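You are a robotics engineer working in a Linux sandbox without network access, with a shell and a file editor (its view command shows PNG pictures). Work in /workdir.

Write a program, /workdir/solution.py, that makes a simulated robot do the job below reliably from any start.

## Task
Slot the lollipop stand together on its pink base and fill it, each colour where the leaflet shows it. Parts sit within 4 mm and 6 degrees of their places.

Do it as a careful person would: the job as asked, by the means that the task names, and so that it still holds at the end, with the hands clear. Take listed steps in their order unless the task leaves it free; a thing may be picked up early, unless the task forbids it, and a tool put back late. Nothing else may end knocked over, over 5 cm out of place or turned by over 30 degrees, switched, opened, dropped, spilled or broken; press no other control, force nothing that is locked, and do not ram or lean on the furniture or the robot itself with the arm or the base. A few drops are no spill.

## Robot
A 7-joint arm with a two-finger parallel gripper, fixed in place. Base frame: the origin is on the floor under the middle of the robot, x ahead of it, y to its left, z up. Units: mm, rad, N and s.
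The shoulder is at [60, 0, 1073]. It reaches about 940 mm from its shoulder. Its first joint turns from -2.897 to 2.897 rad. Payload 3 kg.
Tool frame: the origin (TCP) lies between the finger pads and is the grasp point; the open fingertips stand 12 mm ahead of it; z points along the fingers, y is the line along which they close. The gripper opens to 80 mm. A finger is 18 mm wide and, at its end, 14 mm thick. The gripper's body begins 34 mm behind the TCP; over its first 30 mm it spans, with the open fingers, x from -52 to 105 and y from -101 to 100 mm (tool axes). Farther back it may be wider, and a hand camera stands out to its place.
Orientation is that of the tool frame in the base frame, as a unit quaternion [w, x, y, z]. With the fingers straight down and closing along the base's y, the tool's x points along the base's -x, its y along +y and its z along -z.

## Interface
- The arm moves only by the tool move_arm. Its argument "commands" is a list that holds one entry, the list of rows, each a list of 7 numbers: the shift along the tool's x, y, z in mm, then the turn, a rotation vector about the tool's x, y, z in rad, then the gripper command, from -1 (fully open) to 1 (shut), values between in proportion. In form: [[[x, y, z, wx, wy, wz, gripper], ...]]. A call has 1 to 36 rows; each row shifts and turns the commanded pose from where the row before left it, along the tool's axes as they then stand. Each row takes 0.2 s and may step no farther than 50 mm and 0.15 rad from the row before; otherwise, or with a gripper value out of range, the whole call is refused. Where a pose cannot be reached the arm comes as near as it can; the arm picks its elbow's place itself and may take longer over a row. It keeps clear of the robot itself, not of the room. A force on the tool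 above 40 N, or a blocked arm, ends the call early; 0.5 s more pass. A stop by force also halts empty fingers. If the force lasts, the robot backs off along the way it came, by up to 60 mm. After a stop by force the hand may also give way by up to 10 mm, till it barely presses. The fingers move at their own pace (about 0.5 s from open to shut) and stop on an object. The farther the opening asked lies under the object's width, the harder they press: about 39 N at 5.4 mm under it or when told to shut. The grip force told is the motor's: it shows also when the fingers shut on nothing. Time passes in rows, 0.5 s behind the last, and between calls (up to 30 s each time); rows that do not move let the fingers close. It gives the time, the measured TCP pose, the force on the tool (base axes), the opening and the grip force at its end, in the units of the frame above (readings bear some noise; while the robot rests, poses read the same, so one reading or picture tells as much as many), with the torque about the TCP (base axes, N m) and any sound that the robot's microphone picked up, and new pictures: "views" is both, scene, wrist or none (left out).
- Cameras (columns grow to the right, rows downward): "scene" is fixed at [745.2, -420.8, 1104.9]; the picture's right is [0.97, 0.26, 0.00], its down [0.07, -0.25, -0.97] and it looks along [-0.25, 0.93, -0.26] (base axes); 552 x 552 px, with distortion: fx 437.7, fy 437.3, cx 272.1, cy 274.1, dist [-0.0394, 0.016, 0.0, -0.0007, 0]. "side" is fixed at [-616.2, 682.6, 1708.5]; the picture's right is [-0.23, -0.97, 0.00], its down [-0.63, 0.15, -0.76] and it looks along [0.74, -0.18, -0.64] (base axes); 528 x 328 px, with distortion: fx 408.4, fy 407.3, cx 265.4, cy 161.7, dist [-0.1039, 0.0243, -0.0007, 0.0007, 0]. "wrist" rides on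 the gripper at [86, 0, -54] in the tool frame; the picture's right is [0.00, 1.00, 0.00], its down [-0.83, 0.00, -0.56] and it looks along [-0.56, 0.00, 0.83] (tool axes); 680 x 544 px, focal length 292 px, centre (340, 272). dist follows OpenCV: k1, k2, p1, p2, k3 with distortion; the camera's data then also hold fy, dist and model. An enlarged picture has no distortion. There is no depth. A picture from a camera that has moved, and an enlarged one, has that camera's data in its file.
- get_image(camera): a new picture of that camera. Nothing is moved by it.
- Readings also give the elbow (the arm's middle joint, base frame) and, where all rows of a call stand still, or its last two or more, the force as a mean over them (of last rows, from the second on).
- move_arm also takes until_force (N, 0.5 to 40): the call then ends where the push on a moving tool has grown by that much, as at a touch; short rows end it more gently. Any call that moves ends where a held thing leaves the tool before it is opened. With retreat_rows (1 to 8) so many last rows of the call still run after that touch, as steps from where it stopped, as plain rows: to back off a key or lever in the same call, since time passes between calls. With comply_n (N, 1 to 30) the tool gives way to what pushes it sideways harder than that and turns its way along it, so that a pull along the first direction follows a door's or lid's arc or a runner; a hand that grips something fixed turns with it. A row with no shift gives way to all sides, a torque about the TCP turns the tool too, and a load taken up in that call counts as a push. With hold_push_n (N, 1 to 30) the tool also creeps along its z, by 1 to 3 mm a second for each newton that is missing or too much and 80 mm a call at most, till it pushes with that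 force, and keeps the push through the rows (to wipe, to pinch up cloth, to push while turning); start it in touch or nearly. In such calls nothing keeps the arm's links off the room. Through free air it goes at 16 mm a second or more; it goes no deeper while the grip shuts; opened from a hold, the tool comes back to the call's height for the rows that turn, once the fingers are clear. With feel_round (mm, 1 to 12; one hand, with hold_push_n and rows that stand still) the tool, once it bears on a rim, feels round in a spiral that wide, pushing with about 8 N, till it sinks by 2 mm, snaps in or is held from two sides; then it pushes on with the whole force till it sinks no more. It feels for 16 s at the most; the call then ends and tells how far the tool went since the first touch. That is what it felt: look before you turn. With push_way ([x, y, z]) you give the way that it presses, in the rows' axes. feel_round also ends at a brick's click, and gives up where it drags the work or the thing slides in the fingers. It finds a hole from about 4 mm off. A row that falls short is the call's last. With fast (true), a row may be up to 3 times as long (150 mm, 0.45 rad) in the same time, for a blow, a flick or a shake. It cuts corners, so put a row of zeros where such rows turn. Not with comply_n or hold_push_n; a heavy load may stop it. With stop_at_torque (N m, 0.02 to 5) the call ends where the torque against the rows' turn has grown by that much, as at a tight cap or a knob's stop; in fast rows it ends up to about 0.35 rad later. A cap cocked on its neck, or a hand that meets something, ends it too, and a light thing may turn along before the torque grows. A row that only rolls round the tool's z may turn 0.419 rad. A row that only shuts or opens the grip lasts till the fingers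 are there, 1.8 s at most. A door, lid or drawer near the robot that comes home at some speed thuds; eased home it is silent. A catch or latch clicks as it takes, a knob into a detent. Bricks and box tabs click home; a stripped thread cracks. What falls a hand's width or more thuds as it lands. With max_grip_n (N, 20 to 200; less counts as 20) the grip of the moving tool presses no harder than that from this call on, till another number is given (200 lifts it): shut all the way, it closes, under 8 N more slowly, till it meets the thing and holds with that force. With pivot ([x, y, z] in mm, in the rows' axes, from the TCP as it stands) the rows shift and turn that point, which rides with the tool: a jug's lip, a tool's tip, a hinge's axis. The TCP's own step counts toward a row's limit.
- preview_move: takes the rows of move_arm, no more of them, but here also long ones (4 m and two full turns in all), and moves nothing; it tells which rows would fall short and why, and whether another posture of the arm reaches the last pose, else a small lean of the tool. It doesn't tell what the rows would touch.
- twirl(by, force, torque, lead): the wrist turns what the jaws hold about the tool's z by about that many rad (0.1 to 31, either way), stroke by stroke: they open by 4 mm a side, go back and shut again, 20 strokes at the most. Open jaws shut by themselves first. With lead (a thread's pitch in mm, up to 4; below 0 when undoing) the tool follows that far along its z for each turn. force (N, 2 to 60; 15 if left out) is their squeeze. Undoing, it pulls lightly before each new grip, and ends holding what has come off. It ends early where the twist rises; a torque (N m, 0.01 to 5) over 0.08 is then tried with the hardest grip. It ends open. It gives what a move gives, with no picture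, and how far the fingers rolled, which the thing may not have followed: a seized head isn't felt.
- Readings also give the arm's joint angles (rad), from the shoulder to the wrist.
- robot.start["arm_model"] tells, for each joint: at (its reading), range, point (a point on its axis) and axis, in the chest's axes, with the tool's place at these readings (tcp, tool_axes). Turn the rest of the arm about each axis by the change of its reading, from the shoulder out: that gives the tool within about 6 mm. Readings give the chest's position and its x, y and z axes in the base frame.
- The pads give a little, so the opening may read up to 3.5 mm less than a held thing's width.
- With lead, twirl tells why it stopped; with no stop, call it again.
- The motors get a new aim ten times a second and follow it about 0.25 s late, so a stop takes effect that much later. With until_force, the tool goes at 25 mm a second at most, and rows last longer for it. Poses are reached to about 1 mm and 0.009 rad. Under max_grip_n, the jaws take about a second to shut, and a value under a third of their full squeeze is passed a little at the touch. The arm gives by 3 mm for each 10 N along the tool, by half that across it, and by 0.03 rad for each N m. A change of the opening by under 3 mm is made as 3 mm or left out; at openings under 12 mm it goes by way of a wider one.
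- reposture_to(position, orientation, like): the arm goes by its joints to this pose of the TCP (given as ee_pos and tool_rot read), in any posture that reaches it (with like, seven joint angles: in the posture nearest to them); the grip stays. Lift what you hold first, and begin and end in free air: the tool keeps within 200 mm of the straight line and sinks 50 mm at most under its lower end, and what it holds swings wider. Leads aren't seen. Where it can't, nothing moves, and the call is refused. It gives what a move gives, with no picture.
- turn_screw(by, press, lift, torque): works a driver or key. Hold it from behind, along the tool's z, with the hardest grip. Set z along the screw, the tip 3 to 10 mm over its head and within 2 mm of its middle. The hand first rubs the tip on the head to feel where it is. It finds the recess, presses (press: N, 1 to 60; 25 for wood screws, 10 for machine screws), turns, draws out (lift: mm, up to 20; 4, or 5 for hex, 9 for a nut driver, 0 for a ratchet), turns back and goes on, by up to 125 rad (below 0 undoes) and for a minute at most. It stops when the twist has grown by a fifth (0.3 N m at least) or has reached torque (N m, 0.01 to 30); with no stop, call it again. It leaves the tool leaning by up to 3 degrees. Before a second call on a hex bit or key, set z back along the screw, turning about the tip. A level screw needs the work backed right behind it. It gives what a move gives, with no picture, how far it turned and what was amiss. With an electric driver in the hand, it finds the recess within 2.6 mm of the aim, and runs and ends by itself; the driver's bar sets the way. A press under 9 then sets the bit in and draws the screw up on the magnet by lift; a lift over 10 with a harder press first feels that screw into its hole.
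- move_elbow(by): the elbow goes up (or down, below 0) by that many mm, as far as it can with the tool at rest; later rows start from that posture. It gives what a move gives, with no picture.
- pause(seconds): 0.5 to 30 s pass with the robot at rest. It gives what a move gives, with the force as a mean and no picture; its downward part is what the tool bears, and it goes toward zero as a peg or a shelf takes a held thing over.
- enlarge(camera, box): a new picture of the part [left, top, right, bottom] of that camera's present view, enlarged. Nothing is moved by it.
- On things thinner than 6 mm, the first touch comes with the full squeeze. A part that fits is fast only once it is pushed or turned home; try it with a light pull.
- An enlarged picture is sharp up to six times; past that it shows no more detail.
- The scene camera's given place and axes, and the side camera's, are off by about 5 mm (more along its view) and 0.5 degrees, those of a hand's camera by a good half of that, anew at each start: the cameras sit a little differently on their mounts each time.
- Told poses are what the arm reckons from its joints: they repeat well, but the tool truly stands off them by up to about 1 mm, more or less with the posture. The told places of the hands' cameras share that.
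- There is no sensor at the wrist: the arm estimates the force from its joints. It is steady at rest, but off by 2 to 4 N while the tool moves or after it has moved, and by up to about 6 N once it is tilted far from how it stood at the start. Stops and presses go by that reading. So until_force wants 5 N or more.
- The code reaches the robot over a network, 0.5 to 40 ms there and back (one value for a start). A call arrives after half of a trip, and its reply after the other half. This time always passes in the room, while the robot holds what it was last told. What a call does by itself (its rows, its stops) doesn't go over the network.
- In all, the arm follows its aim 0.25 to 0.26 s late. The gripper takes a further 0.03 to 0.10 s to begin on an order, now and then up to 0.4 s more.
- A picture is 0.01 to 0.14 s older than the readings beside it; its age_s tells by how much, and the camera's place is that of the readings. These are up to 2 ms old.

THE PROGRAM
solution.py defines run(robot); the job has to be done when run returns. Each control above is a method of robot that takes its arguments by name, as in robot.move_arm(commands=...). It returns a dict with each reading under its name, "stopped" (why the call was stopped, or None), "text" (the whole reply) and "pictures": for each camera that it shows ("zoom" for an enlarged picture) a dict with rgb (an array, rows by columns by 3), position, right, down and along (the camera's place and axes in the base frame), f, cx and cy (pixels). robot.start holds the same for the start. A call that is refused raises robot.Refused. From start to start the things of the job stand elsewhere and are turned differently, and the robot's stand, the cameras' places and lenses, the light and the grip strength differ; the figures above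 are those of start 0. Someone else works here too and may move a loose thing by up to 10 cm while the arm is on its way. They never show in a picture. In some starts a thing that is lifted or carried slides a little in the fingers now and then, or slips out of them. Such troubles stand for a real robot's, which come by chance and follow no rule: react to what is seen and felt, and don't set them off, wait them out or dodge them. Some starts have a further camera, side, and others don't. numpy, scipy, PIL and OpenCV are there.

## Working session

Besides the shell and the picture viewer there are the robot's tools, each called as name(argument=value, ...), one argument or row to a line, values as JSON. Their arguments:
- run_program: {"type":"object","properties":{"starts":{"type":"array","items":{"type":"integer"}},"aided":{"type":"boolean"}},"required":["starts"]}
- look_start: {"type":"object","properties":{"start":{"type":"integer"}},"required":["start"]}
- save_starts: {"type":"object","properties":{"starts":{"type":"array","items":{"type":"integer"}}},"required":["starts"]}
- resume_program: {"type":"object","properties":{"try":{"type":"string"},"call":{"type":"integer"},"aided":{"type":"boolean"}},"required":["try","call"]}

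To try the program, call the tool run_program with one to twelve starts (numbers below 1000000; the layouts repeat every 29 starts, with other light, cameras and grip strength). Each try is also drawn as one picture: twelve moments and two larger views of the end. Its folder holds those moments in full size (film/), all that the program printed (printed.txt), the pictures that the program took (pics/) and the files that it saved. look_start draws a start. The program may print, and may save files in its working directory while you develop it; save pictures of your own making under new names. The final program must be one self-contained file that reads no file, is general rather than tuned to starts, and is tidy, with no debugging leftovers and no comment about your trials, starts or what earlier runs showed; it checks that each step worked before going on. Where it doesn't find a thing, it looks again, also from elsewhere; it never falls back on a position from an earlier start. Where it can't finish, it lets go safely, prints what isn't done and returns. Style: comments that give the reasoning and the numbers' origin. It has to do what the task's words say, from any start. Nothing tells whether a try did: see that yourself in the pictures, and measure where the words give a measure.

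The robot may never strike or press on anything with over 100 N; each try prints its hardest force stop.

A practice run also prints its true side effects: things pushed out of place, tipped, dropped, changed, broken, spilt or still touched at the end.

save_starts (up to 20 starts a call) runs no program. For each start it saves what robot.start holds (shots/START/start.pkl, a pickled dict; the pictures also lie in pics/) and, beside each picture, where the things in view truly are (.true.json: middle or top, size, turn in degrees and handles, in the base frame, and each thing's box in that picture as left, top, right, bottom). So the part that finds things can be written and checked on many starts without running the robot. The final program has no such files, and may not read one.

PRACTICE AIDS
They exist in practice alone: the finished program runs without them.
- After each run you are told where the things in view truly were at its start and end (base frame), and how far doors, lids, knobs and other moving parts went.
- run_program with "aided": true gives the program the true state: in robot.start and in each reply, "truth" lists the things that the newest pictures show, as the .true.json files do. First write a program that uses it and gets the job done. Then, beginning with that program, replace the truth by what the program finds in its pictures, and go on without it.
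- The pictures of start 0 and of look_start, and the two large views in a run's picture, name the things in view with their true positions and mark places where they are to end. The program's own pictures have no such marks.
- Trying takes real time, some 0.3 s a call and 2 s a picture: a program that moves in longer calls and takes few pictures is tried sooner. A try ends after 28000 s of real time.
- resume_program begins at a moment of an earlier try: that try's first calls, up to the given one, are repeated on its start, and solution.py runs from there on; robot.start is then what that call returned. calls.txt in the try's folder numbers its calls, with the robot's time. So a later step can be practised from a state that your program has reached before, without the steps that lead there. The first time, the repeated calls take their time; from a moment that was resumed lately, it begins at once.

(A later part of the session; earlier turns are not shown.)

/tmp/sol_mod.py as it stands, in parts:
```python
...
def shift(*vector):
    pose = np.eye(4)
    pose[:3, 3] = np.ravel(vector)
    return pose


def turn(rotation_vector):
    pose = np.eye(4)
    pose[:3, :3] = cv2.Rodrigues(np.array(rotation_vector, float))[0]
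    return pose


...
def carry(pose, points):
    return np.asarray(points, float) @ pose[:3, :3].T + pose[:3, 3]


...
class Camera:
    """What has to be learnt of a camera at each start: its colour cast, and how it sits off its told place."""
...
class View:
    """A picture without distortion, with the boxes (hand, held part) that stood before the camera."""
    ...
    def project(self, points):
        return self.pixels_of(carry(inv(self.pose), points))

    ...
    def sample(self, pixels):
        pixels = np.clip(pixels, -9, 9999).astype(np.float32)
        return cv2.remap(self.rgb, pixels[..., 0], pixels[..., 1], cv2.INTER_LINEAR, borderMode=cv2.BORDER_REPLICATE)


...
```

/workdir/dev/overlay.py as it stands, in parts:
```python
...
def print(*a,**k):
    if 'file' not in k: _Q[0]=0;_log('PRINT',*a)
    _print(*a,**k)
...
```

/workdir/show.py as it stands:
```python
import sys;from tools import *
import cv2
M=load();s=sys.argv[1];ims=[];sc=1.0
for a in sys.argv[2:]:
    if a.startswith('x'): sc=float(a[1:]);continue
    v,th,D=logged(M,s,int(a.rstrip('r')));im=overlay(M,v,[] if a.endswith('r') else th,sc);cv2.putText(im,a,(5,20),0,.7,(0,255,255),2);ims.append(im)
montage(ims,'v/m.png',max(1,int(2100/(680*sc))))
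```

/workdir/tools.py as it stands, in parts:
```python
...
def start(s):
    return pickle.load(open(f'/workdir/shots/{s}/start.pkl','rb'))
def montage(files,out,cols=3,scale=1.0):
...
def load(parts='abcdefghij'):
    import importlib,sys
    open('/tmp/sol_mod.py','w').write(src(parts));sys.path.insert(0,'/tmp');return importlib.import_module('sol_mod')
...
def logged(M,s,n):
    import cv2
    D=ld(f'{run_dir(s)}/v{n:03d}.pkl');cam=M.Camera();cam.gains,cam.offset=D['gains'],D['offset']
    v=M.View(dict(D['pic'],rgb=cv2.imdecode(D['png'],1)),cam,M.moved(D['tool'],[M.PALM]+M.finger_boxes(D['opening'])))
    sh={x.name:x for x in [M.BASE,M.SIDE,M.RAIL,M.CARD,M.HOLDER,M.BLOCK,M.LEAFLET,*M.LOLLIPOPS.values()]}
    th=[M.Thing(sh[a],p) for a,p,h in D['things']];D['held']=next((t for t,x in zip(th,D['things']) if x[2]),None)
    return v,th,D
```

run_program(
  starts=[18,1,2,3],
  aided=true,
)

```text
start 18: the program ran to its end; ended at 192 s after 135 calls; force stops 0; side effects: lolly rail is still touched; picture: runs/021_start18/film.png
truly, at the start (base frame, mm): stand base middle [561.0, 358.0, 752.0], turned 90.0 degrees; stepped side middle [579.0, 665.0, 833.0], turned -89.0 degrees; stepped side middle [625.0, 586.0, 833.0], turned 91.0 degrees; drilled rail middle [424.0, 629.0, 751.0], turned 86.0 degrees; drilled rail middle [423.0, 389.0, 751.0], turned -87.0 degrees; header card middle [536.0, 623.0, 792.0], turned -89.0 degrees; red lollipop middle [724.0, -67.0, 748.0], turned 140.0 degrees; yellow lollipop middle [748.0, 201.0, 748.0], turned 30.0 degrees; green lollipop middle [430.0, 2.0, 748.0], turned 5.0 degrees; green lollipop middle [396.0, 224.0, 748.0], turned -33.0 degrees; red lollipop middle [468.0, 97.0, 748.0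], turned -177.0 degrees; yellow lollipop middle [491.0, 209.0, 748.0], turned -64.0 degrees; drilled block middle [560.0, 100.0, 754.0], turned -90.0 degrees; panel holder middle [580.0, 625.0, 753.0], turned -89.0 degrees
truly, at the end (base frame, mm): stand base middle [561.0, 358.0, 752.0], turned 90.0 degrees; stepped side middle [561.0, 444.0, 837.0], turned 0.0 degrees; stepped side middle [562.0, 266.0, 837.0], turned 0.0 degrees; drilled rail middle [424.0, 629.0, 751.0], turned 86.0 degrees; drilled rail middle [520.0, 358.0, 897.0], turned -90.0 degrees; header card middle [536.0, 623.0, 792.0], turned -89.0 degrees; red lollipop middle [724.0, -67.0, 748.0], turned 140.0 degrees; yellow lollipop middle [738.0, 212.0, 749.0], turned -14.0 degrees; green lollipop middle [430.0, 2.0, 748.0], turned 5.0 degrees; green lollipop middle [396.0, 224.0, 748.0], turned -33.0 degrees; red lollipop middle [468.0, 97.0, 748.0], turned -177.0 degrees; yellow lollipop middle [491.0, 209.0, 748.0], turned -64.0 degrees; drilled block middle [560.0, 100.0, 754.0], turned -90.0 degrees; panel holder middle [580.0, 625.0, 753.0], turned -89.0 degrees
Not finished: it does not go in
t 191.9 calls 135 pics 40 cpu 29

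start 1: the program ran to its end; ended at 215 s after 141 calls; force stops 0; side effects: lolly rail is still touched; picture: runs/021_start1/film.png
truly, at the start (base frame, mm): stand base middle [284.0, 536.0, 752.0], turned -48.0 degrees; stepped side middle [91.0, 779.0, 833.0], turned -11.0 degrees; stepped side middle [178.0, 808.0, 833.0], turned 169.0 degrees; drilled rail middle [-17.0, 590.0, 751.0], turned 132.0 degrees; drilled rail middle [272.0, 247.0, 751.0], turned -58.0 degrees; header card middle [122.0, 729.0, 792.0], turned -11.0 degrees; red lollipop middle [612.0, 357.0, 748.0], turned 59.0 degrees; yellow lollipop middle [77.0, 490.0, 748.0], turned 35.0 degrees; green lollipop middle [497.0, 340.0, 748.0], turned -172.0 degrees; green lollipop middle [213.0, 435.0, 748.0], turned -132.0 degrees; red lollipop middle [505.0, 452.0, 748.0], turned 58.0 degrees; yellow lollipop middle [445.0, 149.0, 748.0], turned -84.0 degrees; drilled block middle [396.0, 325.0, 754.0], turned -45.0 degrees
truly, at the end (base frame, mm): stand base middle [284.0, 536.0, 752.0], turned -48.0 degrees; stepped side middle [226.0, 600.0, 837.0], turned 42.0 degrees; stepped side middle [345.0, 468.0, 837.0], turned 42.0 degrees; drilled rail middle [251.0, 509.0, 896.0], turned 132.0 degrees; drilled rail middle [272.0, 247.0, 751.0], turned -58.0 degrees; header card middle [122.0, 729.0, 792.0], turned -11.0 degrees; red lollipop middle [612.0, 357.0, 748.0], turned 59.0 degrees; yellow lollipop middle [77.0, 490.0, 748.0], turned 35.0 degrees; green lollipop middle [497.0, 340.0, 748.0], turned -172.0 degrees; green lollipop middle [167.0, 444.0, 748.0], turned 3.0 degrees; red lollipop middle [505.0, 452.0, 748.0], turned 58.0 degrees; yellow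 lollipop middle [445.0, 149.0, 748.0], turned -84.0 degrees; drilled block middle [396.0, 325.0, 754.0], turned -45.0 degrees; panel holder middle [130.0, 772.0, 753.0], turned -11.0 degrees; leaflet middle [623.0, 606.0, 873.0], turned -48.0 degrees
Not finished: it does not go in
t 215.2 calls 141 pics 41 cpu 37

start 2: the program ran to its end; ended at 564 s after 377 calls; force stops 0; side effects: none; picture: runs/021_start2/film.png
truly, at the start (base frame, mm): stand base middle [400.0, 499.0, 752.0], turned -46.0 degrees; stepped side middle [210.0, 765.0, 833.0], turned -28.0 degrees; stepped side middle [301.0, 767.0, 833.0], turned 152.0 degrees; drilled rail middle [124.0, 619.0, 751.0], turned -21.0 degrees; drilled rail middle [292.0, 383.0, 751.0], turned -43.0 degrees; header card middle [225.0, 707.0, 792.0], turned -28.0 degrees; red lollipop middle [586.0, 464.0, 748.0], turned 95.0 degrees; yellow lollipop middle [616.0, 117.0, 749.0], turned 8.0 degrees; green lollipop middle [692.0, 332.0, 748.0], turned -141.0 degrees; green lollipop middle [389.0, 246.0, 748.0], turned 93.0 degrees; red lollipop middle [625.0, 411.0, 748.0], turned -76.0 degrees; yellow lollipop middle [511.0, 185.0, 748.0], turned -15.0 degrees; drilled block middle [573.0, 290.0, 754.0], turned -45.0 degrees
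truly, at the end (base frame, mm): stand base middle [400.0, 499.0, 752.0], turned -46.0 degrees; stepped side middle [335.0, 565.0, 837.0], turned 44.0 degrees; stepped side middle [464.0, 433.0, 837.0], turned 44.0 degrees; drilled rail middle [405.0, 504.0, 841.0], turned -46.0 degrees; drilled rail middle [370.0, 470.0, 796.0], turned -45.0 degrees; header card middle [434.0, 532.0, 934.0], turned -46.0 degrees; red lollipop middle [822.0, 220.0, 749.0], turned -131.0 degrees; yellow lollipop middle [599.0, 117.0, 749.0], turned 149.0 degrees; green lollipop middle [692.0, 332.0, 748.0], turned -141.0 degrees; green lollipop middle [365.0, 548.0, 881.0], turned 165.0 degrees; red lollipop middle [405.0, 505.0, 881.0], turned 134.0 degrees; yellow lollipop middle [446.0, 466.0, 881.0], turned 178.0 degrees; drilled block middle [573.0, 290.0, 754.0], turned -45.0 degrees
Trying again: the rail has slipped out
Trying again: the red lollipop has slipped out
Trying again: the red lollipop is not where it was
Trying again: the red lollipop is not where it was
Trying again: the red lollipop is not where it was
Not finished: a step kept failing
t 564.4 calls 377 pics 95 cpu 55

start 3: the program ran to its end; ended at 22 s after 19 calls; force stops 0; side effects: none; picture: runs/021_start3/film.png
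truly, at the start (base frame, mm): stand base middle [578.0, 456.0, 752.0], turned -44.0 degrees; stepped side middle [333.0, 643.0, 833.0], turned -13.0 degrees; stepped side middle [421.0, 668.0, 833.0], turned 167.0 degrees; drilled rail middle [221.0, 539.0, 751.0], turned 130.0 degrees; drilled rail middle [502.0, 335.0, 751.0], turned -41.0 degrees; header card middle [362.0, 591.0, 792.0], turned -13.0 degrees; red lollipop middle [671.0, 142.0, 748.0], turned 43.0 degrees; yellow lollipop middle [485.0, 247.0, 749.0], turned 17.0 degrees; green lollipop middle [867.0, 148.0, 748.0], turned 134.0 degrees; green lollipop middle [847.0, 233.0, 748.0], turned 173.0 degrees; red lollipop middle [588.0, 157.0, 748.0], turned 41.0 degrees; yellow lollipop middle [729.0, 370.0, 748.0], turned -74.0 degrees; panel holder middle [372.0, 634.0, 753.0], turned -13.0 degrees
truly, at the end (base frame, mm): stand base middle [578.0, 456.0, 752.0], turned -44.0 degrees; stepped side middle [333.0, 643.0, 833.0], turned -13.0 degrees; stepped side middle [421.0, 668.0, 833.0], turned 167.0 degrees; drilled rail middle [221.0, 539.0, 751.0], turned 130.0 degrees; drilled rail middle [502.0, 335.0, 751.0], turned -41.0 degrees; header card middle [362.0, 591.0, 792.0], turned -13.0 degrees; red lollipop middle [671.0, 142.0, 748.0], turned 43.0 degrees; yellow lollipop middle [485.0, 247.0, 749.0], turned 17.0 degrees; green lollipop middle [867.0, 148.0, 748.0], turned 134.0 degrees; green lollipop middle [847.0, 233.0, 748.0], turned 173.0 degrees; red lollipop middle [588.0, 157.0, 748.0], turned 41.0 degrees; yellow lollipop middle [729.0, 370.0, 748.0], turned -74.0 degrees
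Not finished: the pink base was not found
t 21.5 calls 19 pics 7 cpu 1
```

```bash
cd /workdir && sed -n '/SEAT left/,/TAKE side/p' runs/021_start18/log.txt | cut -c1-150; grep -n "held\|PRINT\|heard\|left\|SEAT\|TAKE" runs/021_start2/log.txt | grep -v "/1 slid" | cut -c1-210; python3 show.py 3 2r 3r 4r
```

```text
   89 c51  SEAT left side
   97 c57      held side v 16 sup 0.98 first 0.98/1 slid [-0.1 -0.4 -0.1] [ 0.  0. -0.] err [0.1 0.1 0.6] 0 op 32.4
   97 c57      stand v [16] share 1.00 n 101 d [ 0.4 -0.2 -0.9]
   97 c57    misfit [-1.1  1.  41. ] [-0.9  1.  41.4]
   98 c59      held side v 17 sup 1.00 first 1.00/1 slid [-0.1 -0.1 -0. ] [ 0.  0. -0.] err [0.6 0.2 0.2] 0 op 32.4
   98 c59      stand v [17] share 1.00 n 70 d [ 0.4 -0.2 -1.1]
   98 c59    misfit [-0.   0.3 18.8] [-0.   0.3 19.3]
   98 c59    hover [-0.   0.3 18.8] [-0.   0.3 19.3] F [-2.1  0.6 -0.2]
  102 c60    lower [-0.3 -0.8  1.1] [-0.2 -0.8  0.8] F [ 1.5 -3.4  5.8]
  102 c61      held side v 18 sup 0.97 first 0.97/1 slid [ 0.1 -0.1  0.1] [ 0.1  0.1 -0.1] err [ 0.2 -0.   0.9] 0 op 32.4
  102 c61      stand v [18] share 1.00 n 76 d [ 0.9 -0.4 -1.1]
  102 c61    misfit [-0.3 -0.2  0.8] [-0.3 -0.2  0.9]
  103 c62  RELEASE [-2.4 -0.1  0.8]
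  106 c65      stand v [19] share 1.00 n 527 d [ 0.7 -0.4 -1.1] l[ 4.3 -0.2  0.8]t4
  106 c65  TAKE side [624.9 586.2 746.8] cost 3.5 gap 47 rise 50 z [ 4.   0.  -9.1] cpu 24
4:   28 c24  TAKE red lollipop [595.2 401.5 754.4] cost 1.7 gap 40 rise 40 z [  0.   0. -10.] cpu 24
11:   78 c42  TAKE red lollipop [617.9 467.6 753.8] cost 2.9 gap 40 rise 40 z [  0.   0. -10.] cpu 26
17:  107 c61  TAKE side [211.  764.3 746.3] cost 1.0 gap 47 rise 50 z [ -0.  -0. -10.] cpu 27
21:  127 c74  SEAT left side
35:  143 c87  TAKE side [302.4 765.7 746.4] cost 1.2 gap 47 rise 50 z [ 1.   1.8 -9.8] cpu 28
39:  159 c99  SEAT right side
53:  178 c113 TAKE rail [292.2 382.2 740.5] cost 0.6 gap 44 rise 40 z [  0.   0. -10.] cpu 30
57:  190 c123 SEAT front rail
71:  203 c134 TAKE rail [124.7 618.6 740.3] cost 0.8 gap 44 rise 40 z [  0.   0. -10.] cpu 31
74:  217 c144    ! move_arm stopped in row 6: the held thing left the tool {} [-1.3, -0.7, 1.4] 0.0
75:  217 c144 PRINT Trying again: the rail has slipped out
89:  237 c157 TAKE rail [125.7 612.9 740.1] cost 0.8 gap 44 rise 40 z [  0.   0. -10.] cpu 33
93:  250 c166 SEAT back rail
107:  267 c178 TAKE card [226.1 707.5 745. ] cost 0.8 gap 17 rise 40 z [ -0.   0. -10.] cpu 35
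111:  281 c189 SEAT header card
125:  300 c203 TAKE green lollipop [421.2 244.8 753.6] cost 1.4 gap 40 rise 40 z [-5.9 -0.  -8.1] cpu 37
129:  318 c215 SEAT green lollipop in the back rail
144:  339 c230 TAKE red lollipop [688.1 165.5 755.1] cost 2.2 gap 40 rise 40 z [ 5.9  0.1 -8.1] cpu 39
147:  365 c248     held red lo v 66 sup 0.65 first 0.65/38 slid [-0.5  0.7  0.5] [-0.2  0.4 -0.4] err [ 0.1 -1.1  1.1] 81 op 26.4
148:  365 c248 SEAT red lollipop in the back rail
149:  376 c255     held red lo v 67 sup 1.00 first 0.34/38 slid [ 0.3 -0.5  0.2] [ 2.3  0.5 -2.3] err [ 0.2 -2.1  1. ] 3 op 25.8
163:  388 c264 TAKE yellow lollipop [502.1 153.2 753.9] cost 0.6 gap 40 rise 40 z [ 1.7  5.6 -8.1] cpu 42
167:  410 c279 SEAT yellow lollipop in the back rail
182:  432 c294 TAKE red lollipop [753.9 254.2 755.5] cost 2.3 gap 40 rise 40 z [ 4.7 -3.5 -8.1] cpu 44
186:  450 c307 SEAT red lollipop in the front rail
187:  452 c308    ! move_arm stopped in row 6: the held thing left the tool {'heard': 'thud'} [-0.5, 3.1, 0.2] 0.0
188:  452 c308 PRINT Trying again: the red lollipop has slipped out
198:  475 c322 TAKE red lollipop [798.3 238.9 755.1] cost 4.7 gap 40 rise 40 z [  0.  -0. -10.] cpu 50
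200:  491 c329 PRINT Trying again: the red lollipop is not where it was
211:  505 c339 TAKE red lollipop [798.3 238.6 754.8] cost 4.5 gap 40 rise 40 z [  0.  -0. -10.] cpu 52
213:  518 c346 PRINT Trying again: the red lollipop is not where it was
224:  533 c357 TAKE red lollipop [798.4 238.7 754.7] cost 4.2 gap 40 rise 40 z [ -0.   0. -10.] cpu 54
226:  543 c363 PRINT Trying again: the red lollipop is not where it was
236:  564 c377 PRINT Not finished: a step kept failing
237:  564 c377 PRINT t 564.4 calls 377 pics 95 cpu 55
```

View /workdir/v/m.png

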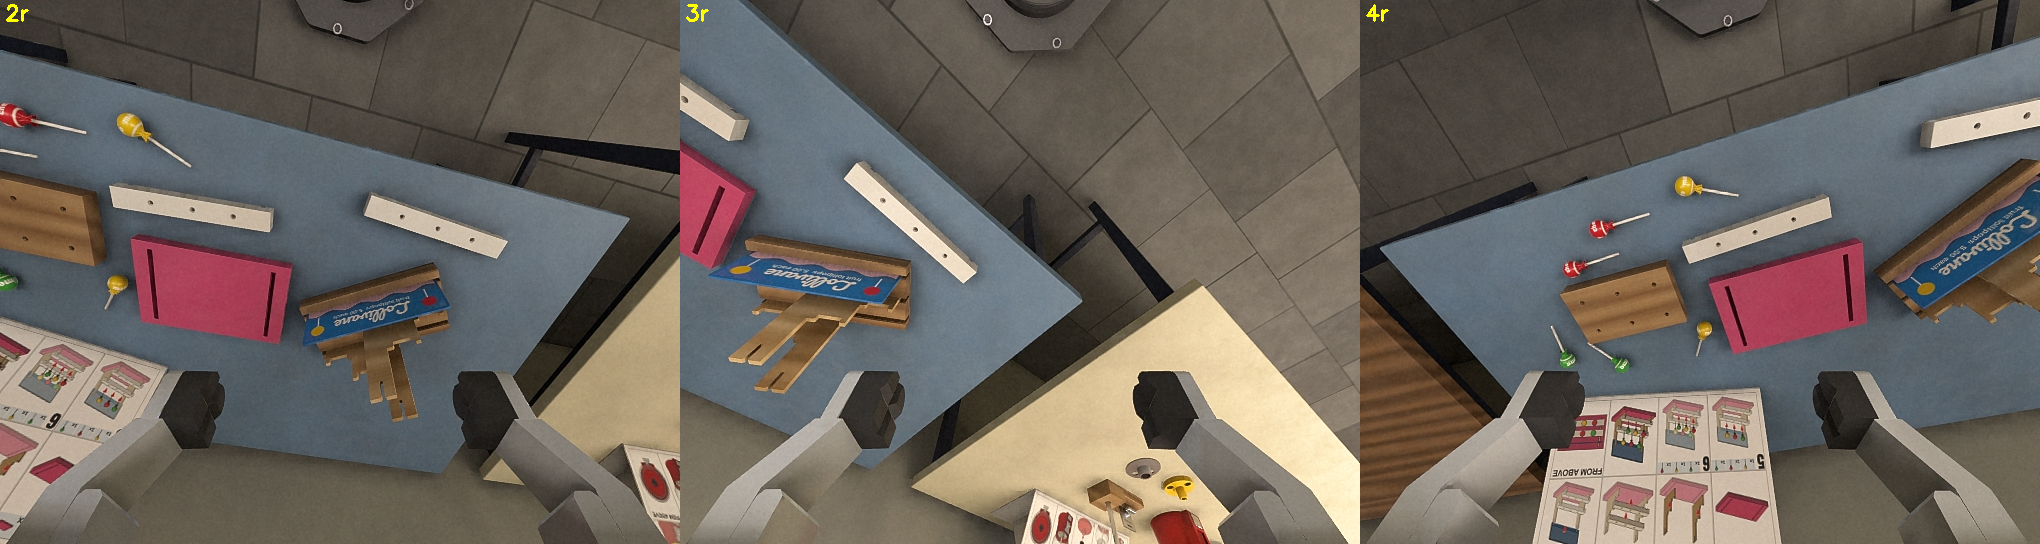

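```bash
cd /workdir && sed -n 186,200p runs/021_start2/log.txt | cut -c1-150; cat > /tmp/a.py <<'E'
import sys;sys.path.insert(0,'/workdir')
from tools import *
import cv2
M=load()
from sol_mod import *
np.set_printoptions(precision=2,suppress=True,linewidth=200)
print(logged(M,'3',2)[2]['gains'])
ims=[]
for s in [3,*range(12),33,58,62,100]:
    st=start(s);w,x,y,z=st['tool_rot'];T=shift(st['ee_pos'])@turn(Rotation.from_quat([x,y,z,w]).as_rotvec())
    v=View(st['pictures']['wrist'],Camera())
    old=np.array([[[10, k * (40 + 12 + back / 2), -back] for back in range(10, 20)] for k in (1, -1)])
    new=np.array([[[10, k * (40 + 11 + back / 3+d), -back] for back in range(16, 30,2) for d in(-2,0,2)] for k in (1, -1)])
    o=[np.median(v.sample(v.project(carry(T,p))),(0,1)) for p in (old,new)];print(s,o[0].max()/o[0],o[1].max()/o[1],end=' | ')
    im=np.ascontiguousarray(v.raw[...,::-1])
    for P,c in ((old,(0,0,255)),(new,(0,255,0))):
        for p in v.project(carry(T,P)).reshape(-1,2): cv2.circle(im,tuple(np.int32(p)),1,c,-1)
    ims.append(im[330:])
montage(ims[:6],'v/m.png',2)
E
python3 /tmp/a.py
```

```text
  450 c307 SEAT red lollipop in the front rail
  452 c308    ! move_arm stopped in row 6: the held thing left the tool {'heard': 'thud'} [-0.5, 3.1, 0.2] 0.0
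  452 c308 PRINT Trying again: the red lollipop has slipped out
  452 c308 LOOK AGAIN
  475 c322     stand v [81, 82, 83] share 0.96 n 2851 d [ 0.1  0.6 -0.5] l[ 0.5 -0.5  0.6]t0 r[ 0.3 -0.4  0.7]t0 f[-0.   0.1  0.3]t0 b[-0.4  0.5  0.4]
  475 c322     fit leafle 1 v [81, 82, 83] sup 0.99 col 0.99 n 248 d [1.2 0.7 0.4] [ 0.3 -0.1  0.3] err
  475 c322     fit panel  1 v [81, 82, 83] sup 0.00 col 0.92 n 14 d [-0.2  0.5  0.8] [ 0.1 -0.1 -0.1] err
  475 c322     fit drille 1 v [81, 82, 83] sup 0.98 col 0.93 n 541 d [-1.   1.1  1.2] [-0.2 -0.1 -0.3] err [ 0.7 -1.  -0.2] 0
  475 c322     fit yellow 1 v [81, 82, 83] sup 0.32 col 0.71 n 166 d [-3.6 -0.2 -0.6] [0.2 0.1 0.6] err [13.5 -2.   0.5] 81
  475 c322     fit green  1 v [81, 82, 83] sup 0.83 col 0.98 n 166 d [0.5 0.7 0.7] [-0.1 -0.1 -0. ] err [ 0.3 -1.   2.1] 81
  475 c322 found 15 missing [] cpu 48
  475 c322 LAY red lollipop
  475 c322 TAKE red lollipop [798.3 238.9 755.1] cost 4.7 gap 40 rise 40 z [  0.  -0. -10.] cpu 50
  490 c328     fit red lo 1 v [84] sup 0.02 col 0.72 n 50 d [-0.2  0.1 -0.3] [-0.5 -0.4 -0.2] err [-6.4 -6.4 13.3] 81
  491 c329 PRINT Trying again: the red lollipop is not where it was
[1.14 1.08 1.  ]
3 [1.16 1.09 1.  ] [1.   1.06 1.17] | 0 [1.   1.05 1.09] [1.   1.06 1.13] | 1 [1.02 1.   1.04] [1.02 1.   1.05] | 2 [1.   1.02 1.09] [1.   1.01 1.07] | 3 [1.16 1.09 1.  ] [1.   1.06 1.17] | 4 [1.06 1.   1.06] [1.09 1.01 1.  ] | 5 [1.   1.12 1.29] [1.   1.01 1.09] | 6 [1.   1.01 1.05] [1.   1.01 1.03] | 7 [1.   1.01 1.04] [1.   1.01 1.07] | 8 [1.03 1.   1.03] [1.03 1.   1.03] | 9 [1.   1.03 1.15] [1.   1.02 1.12] | 10 [1.   1.03 1.26] [1.01 1.   1.05] | 11 [1.   1.28 1.73] [1.   1.24 1.49] | 33 [1.02 1.   1.01] [1.   1.   1.06] | 58 [1.02 1.   1.06] [1.03 1.   1.06] | 62 [1. 1. 1.] [1.02 1.   1.01] | 100 [1.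   1.01 1.06] [1.   1.   1.05] | 
```

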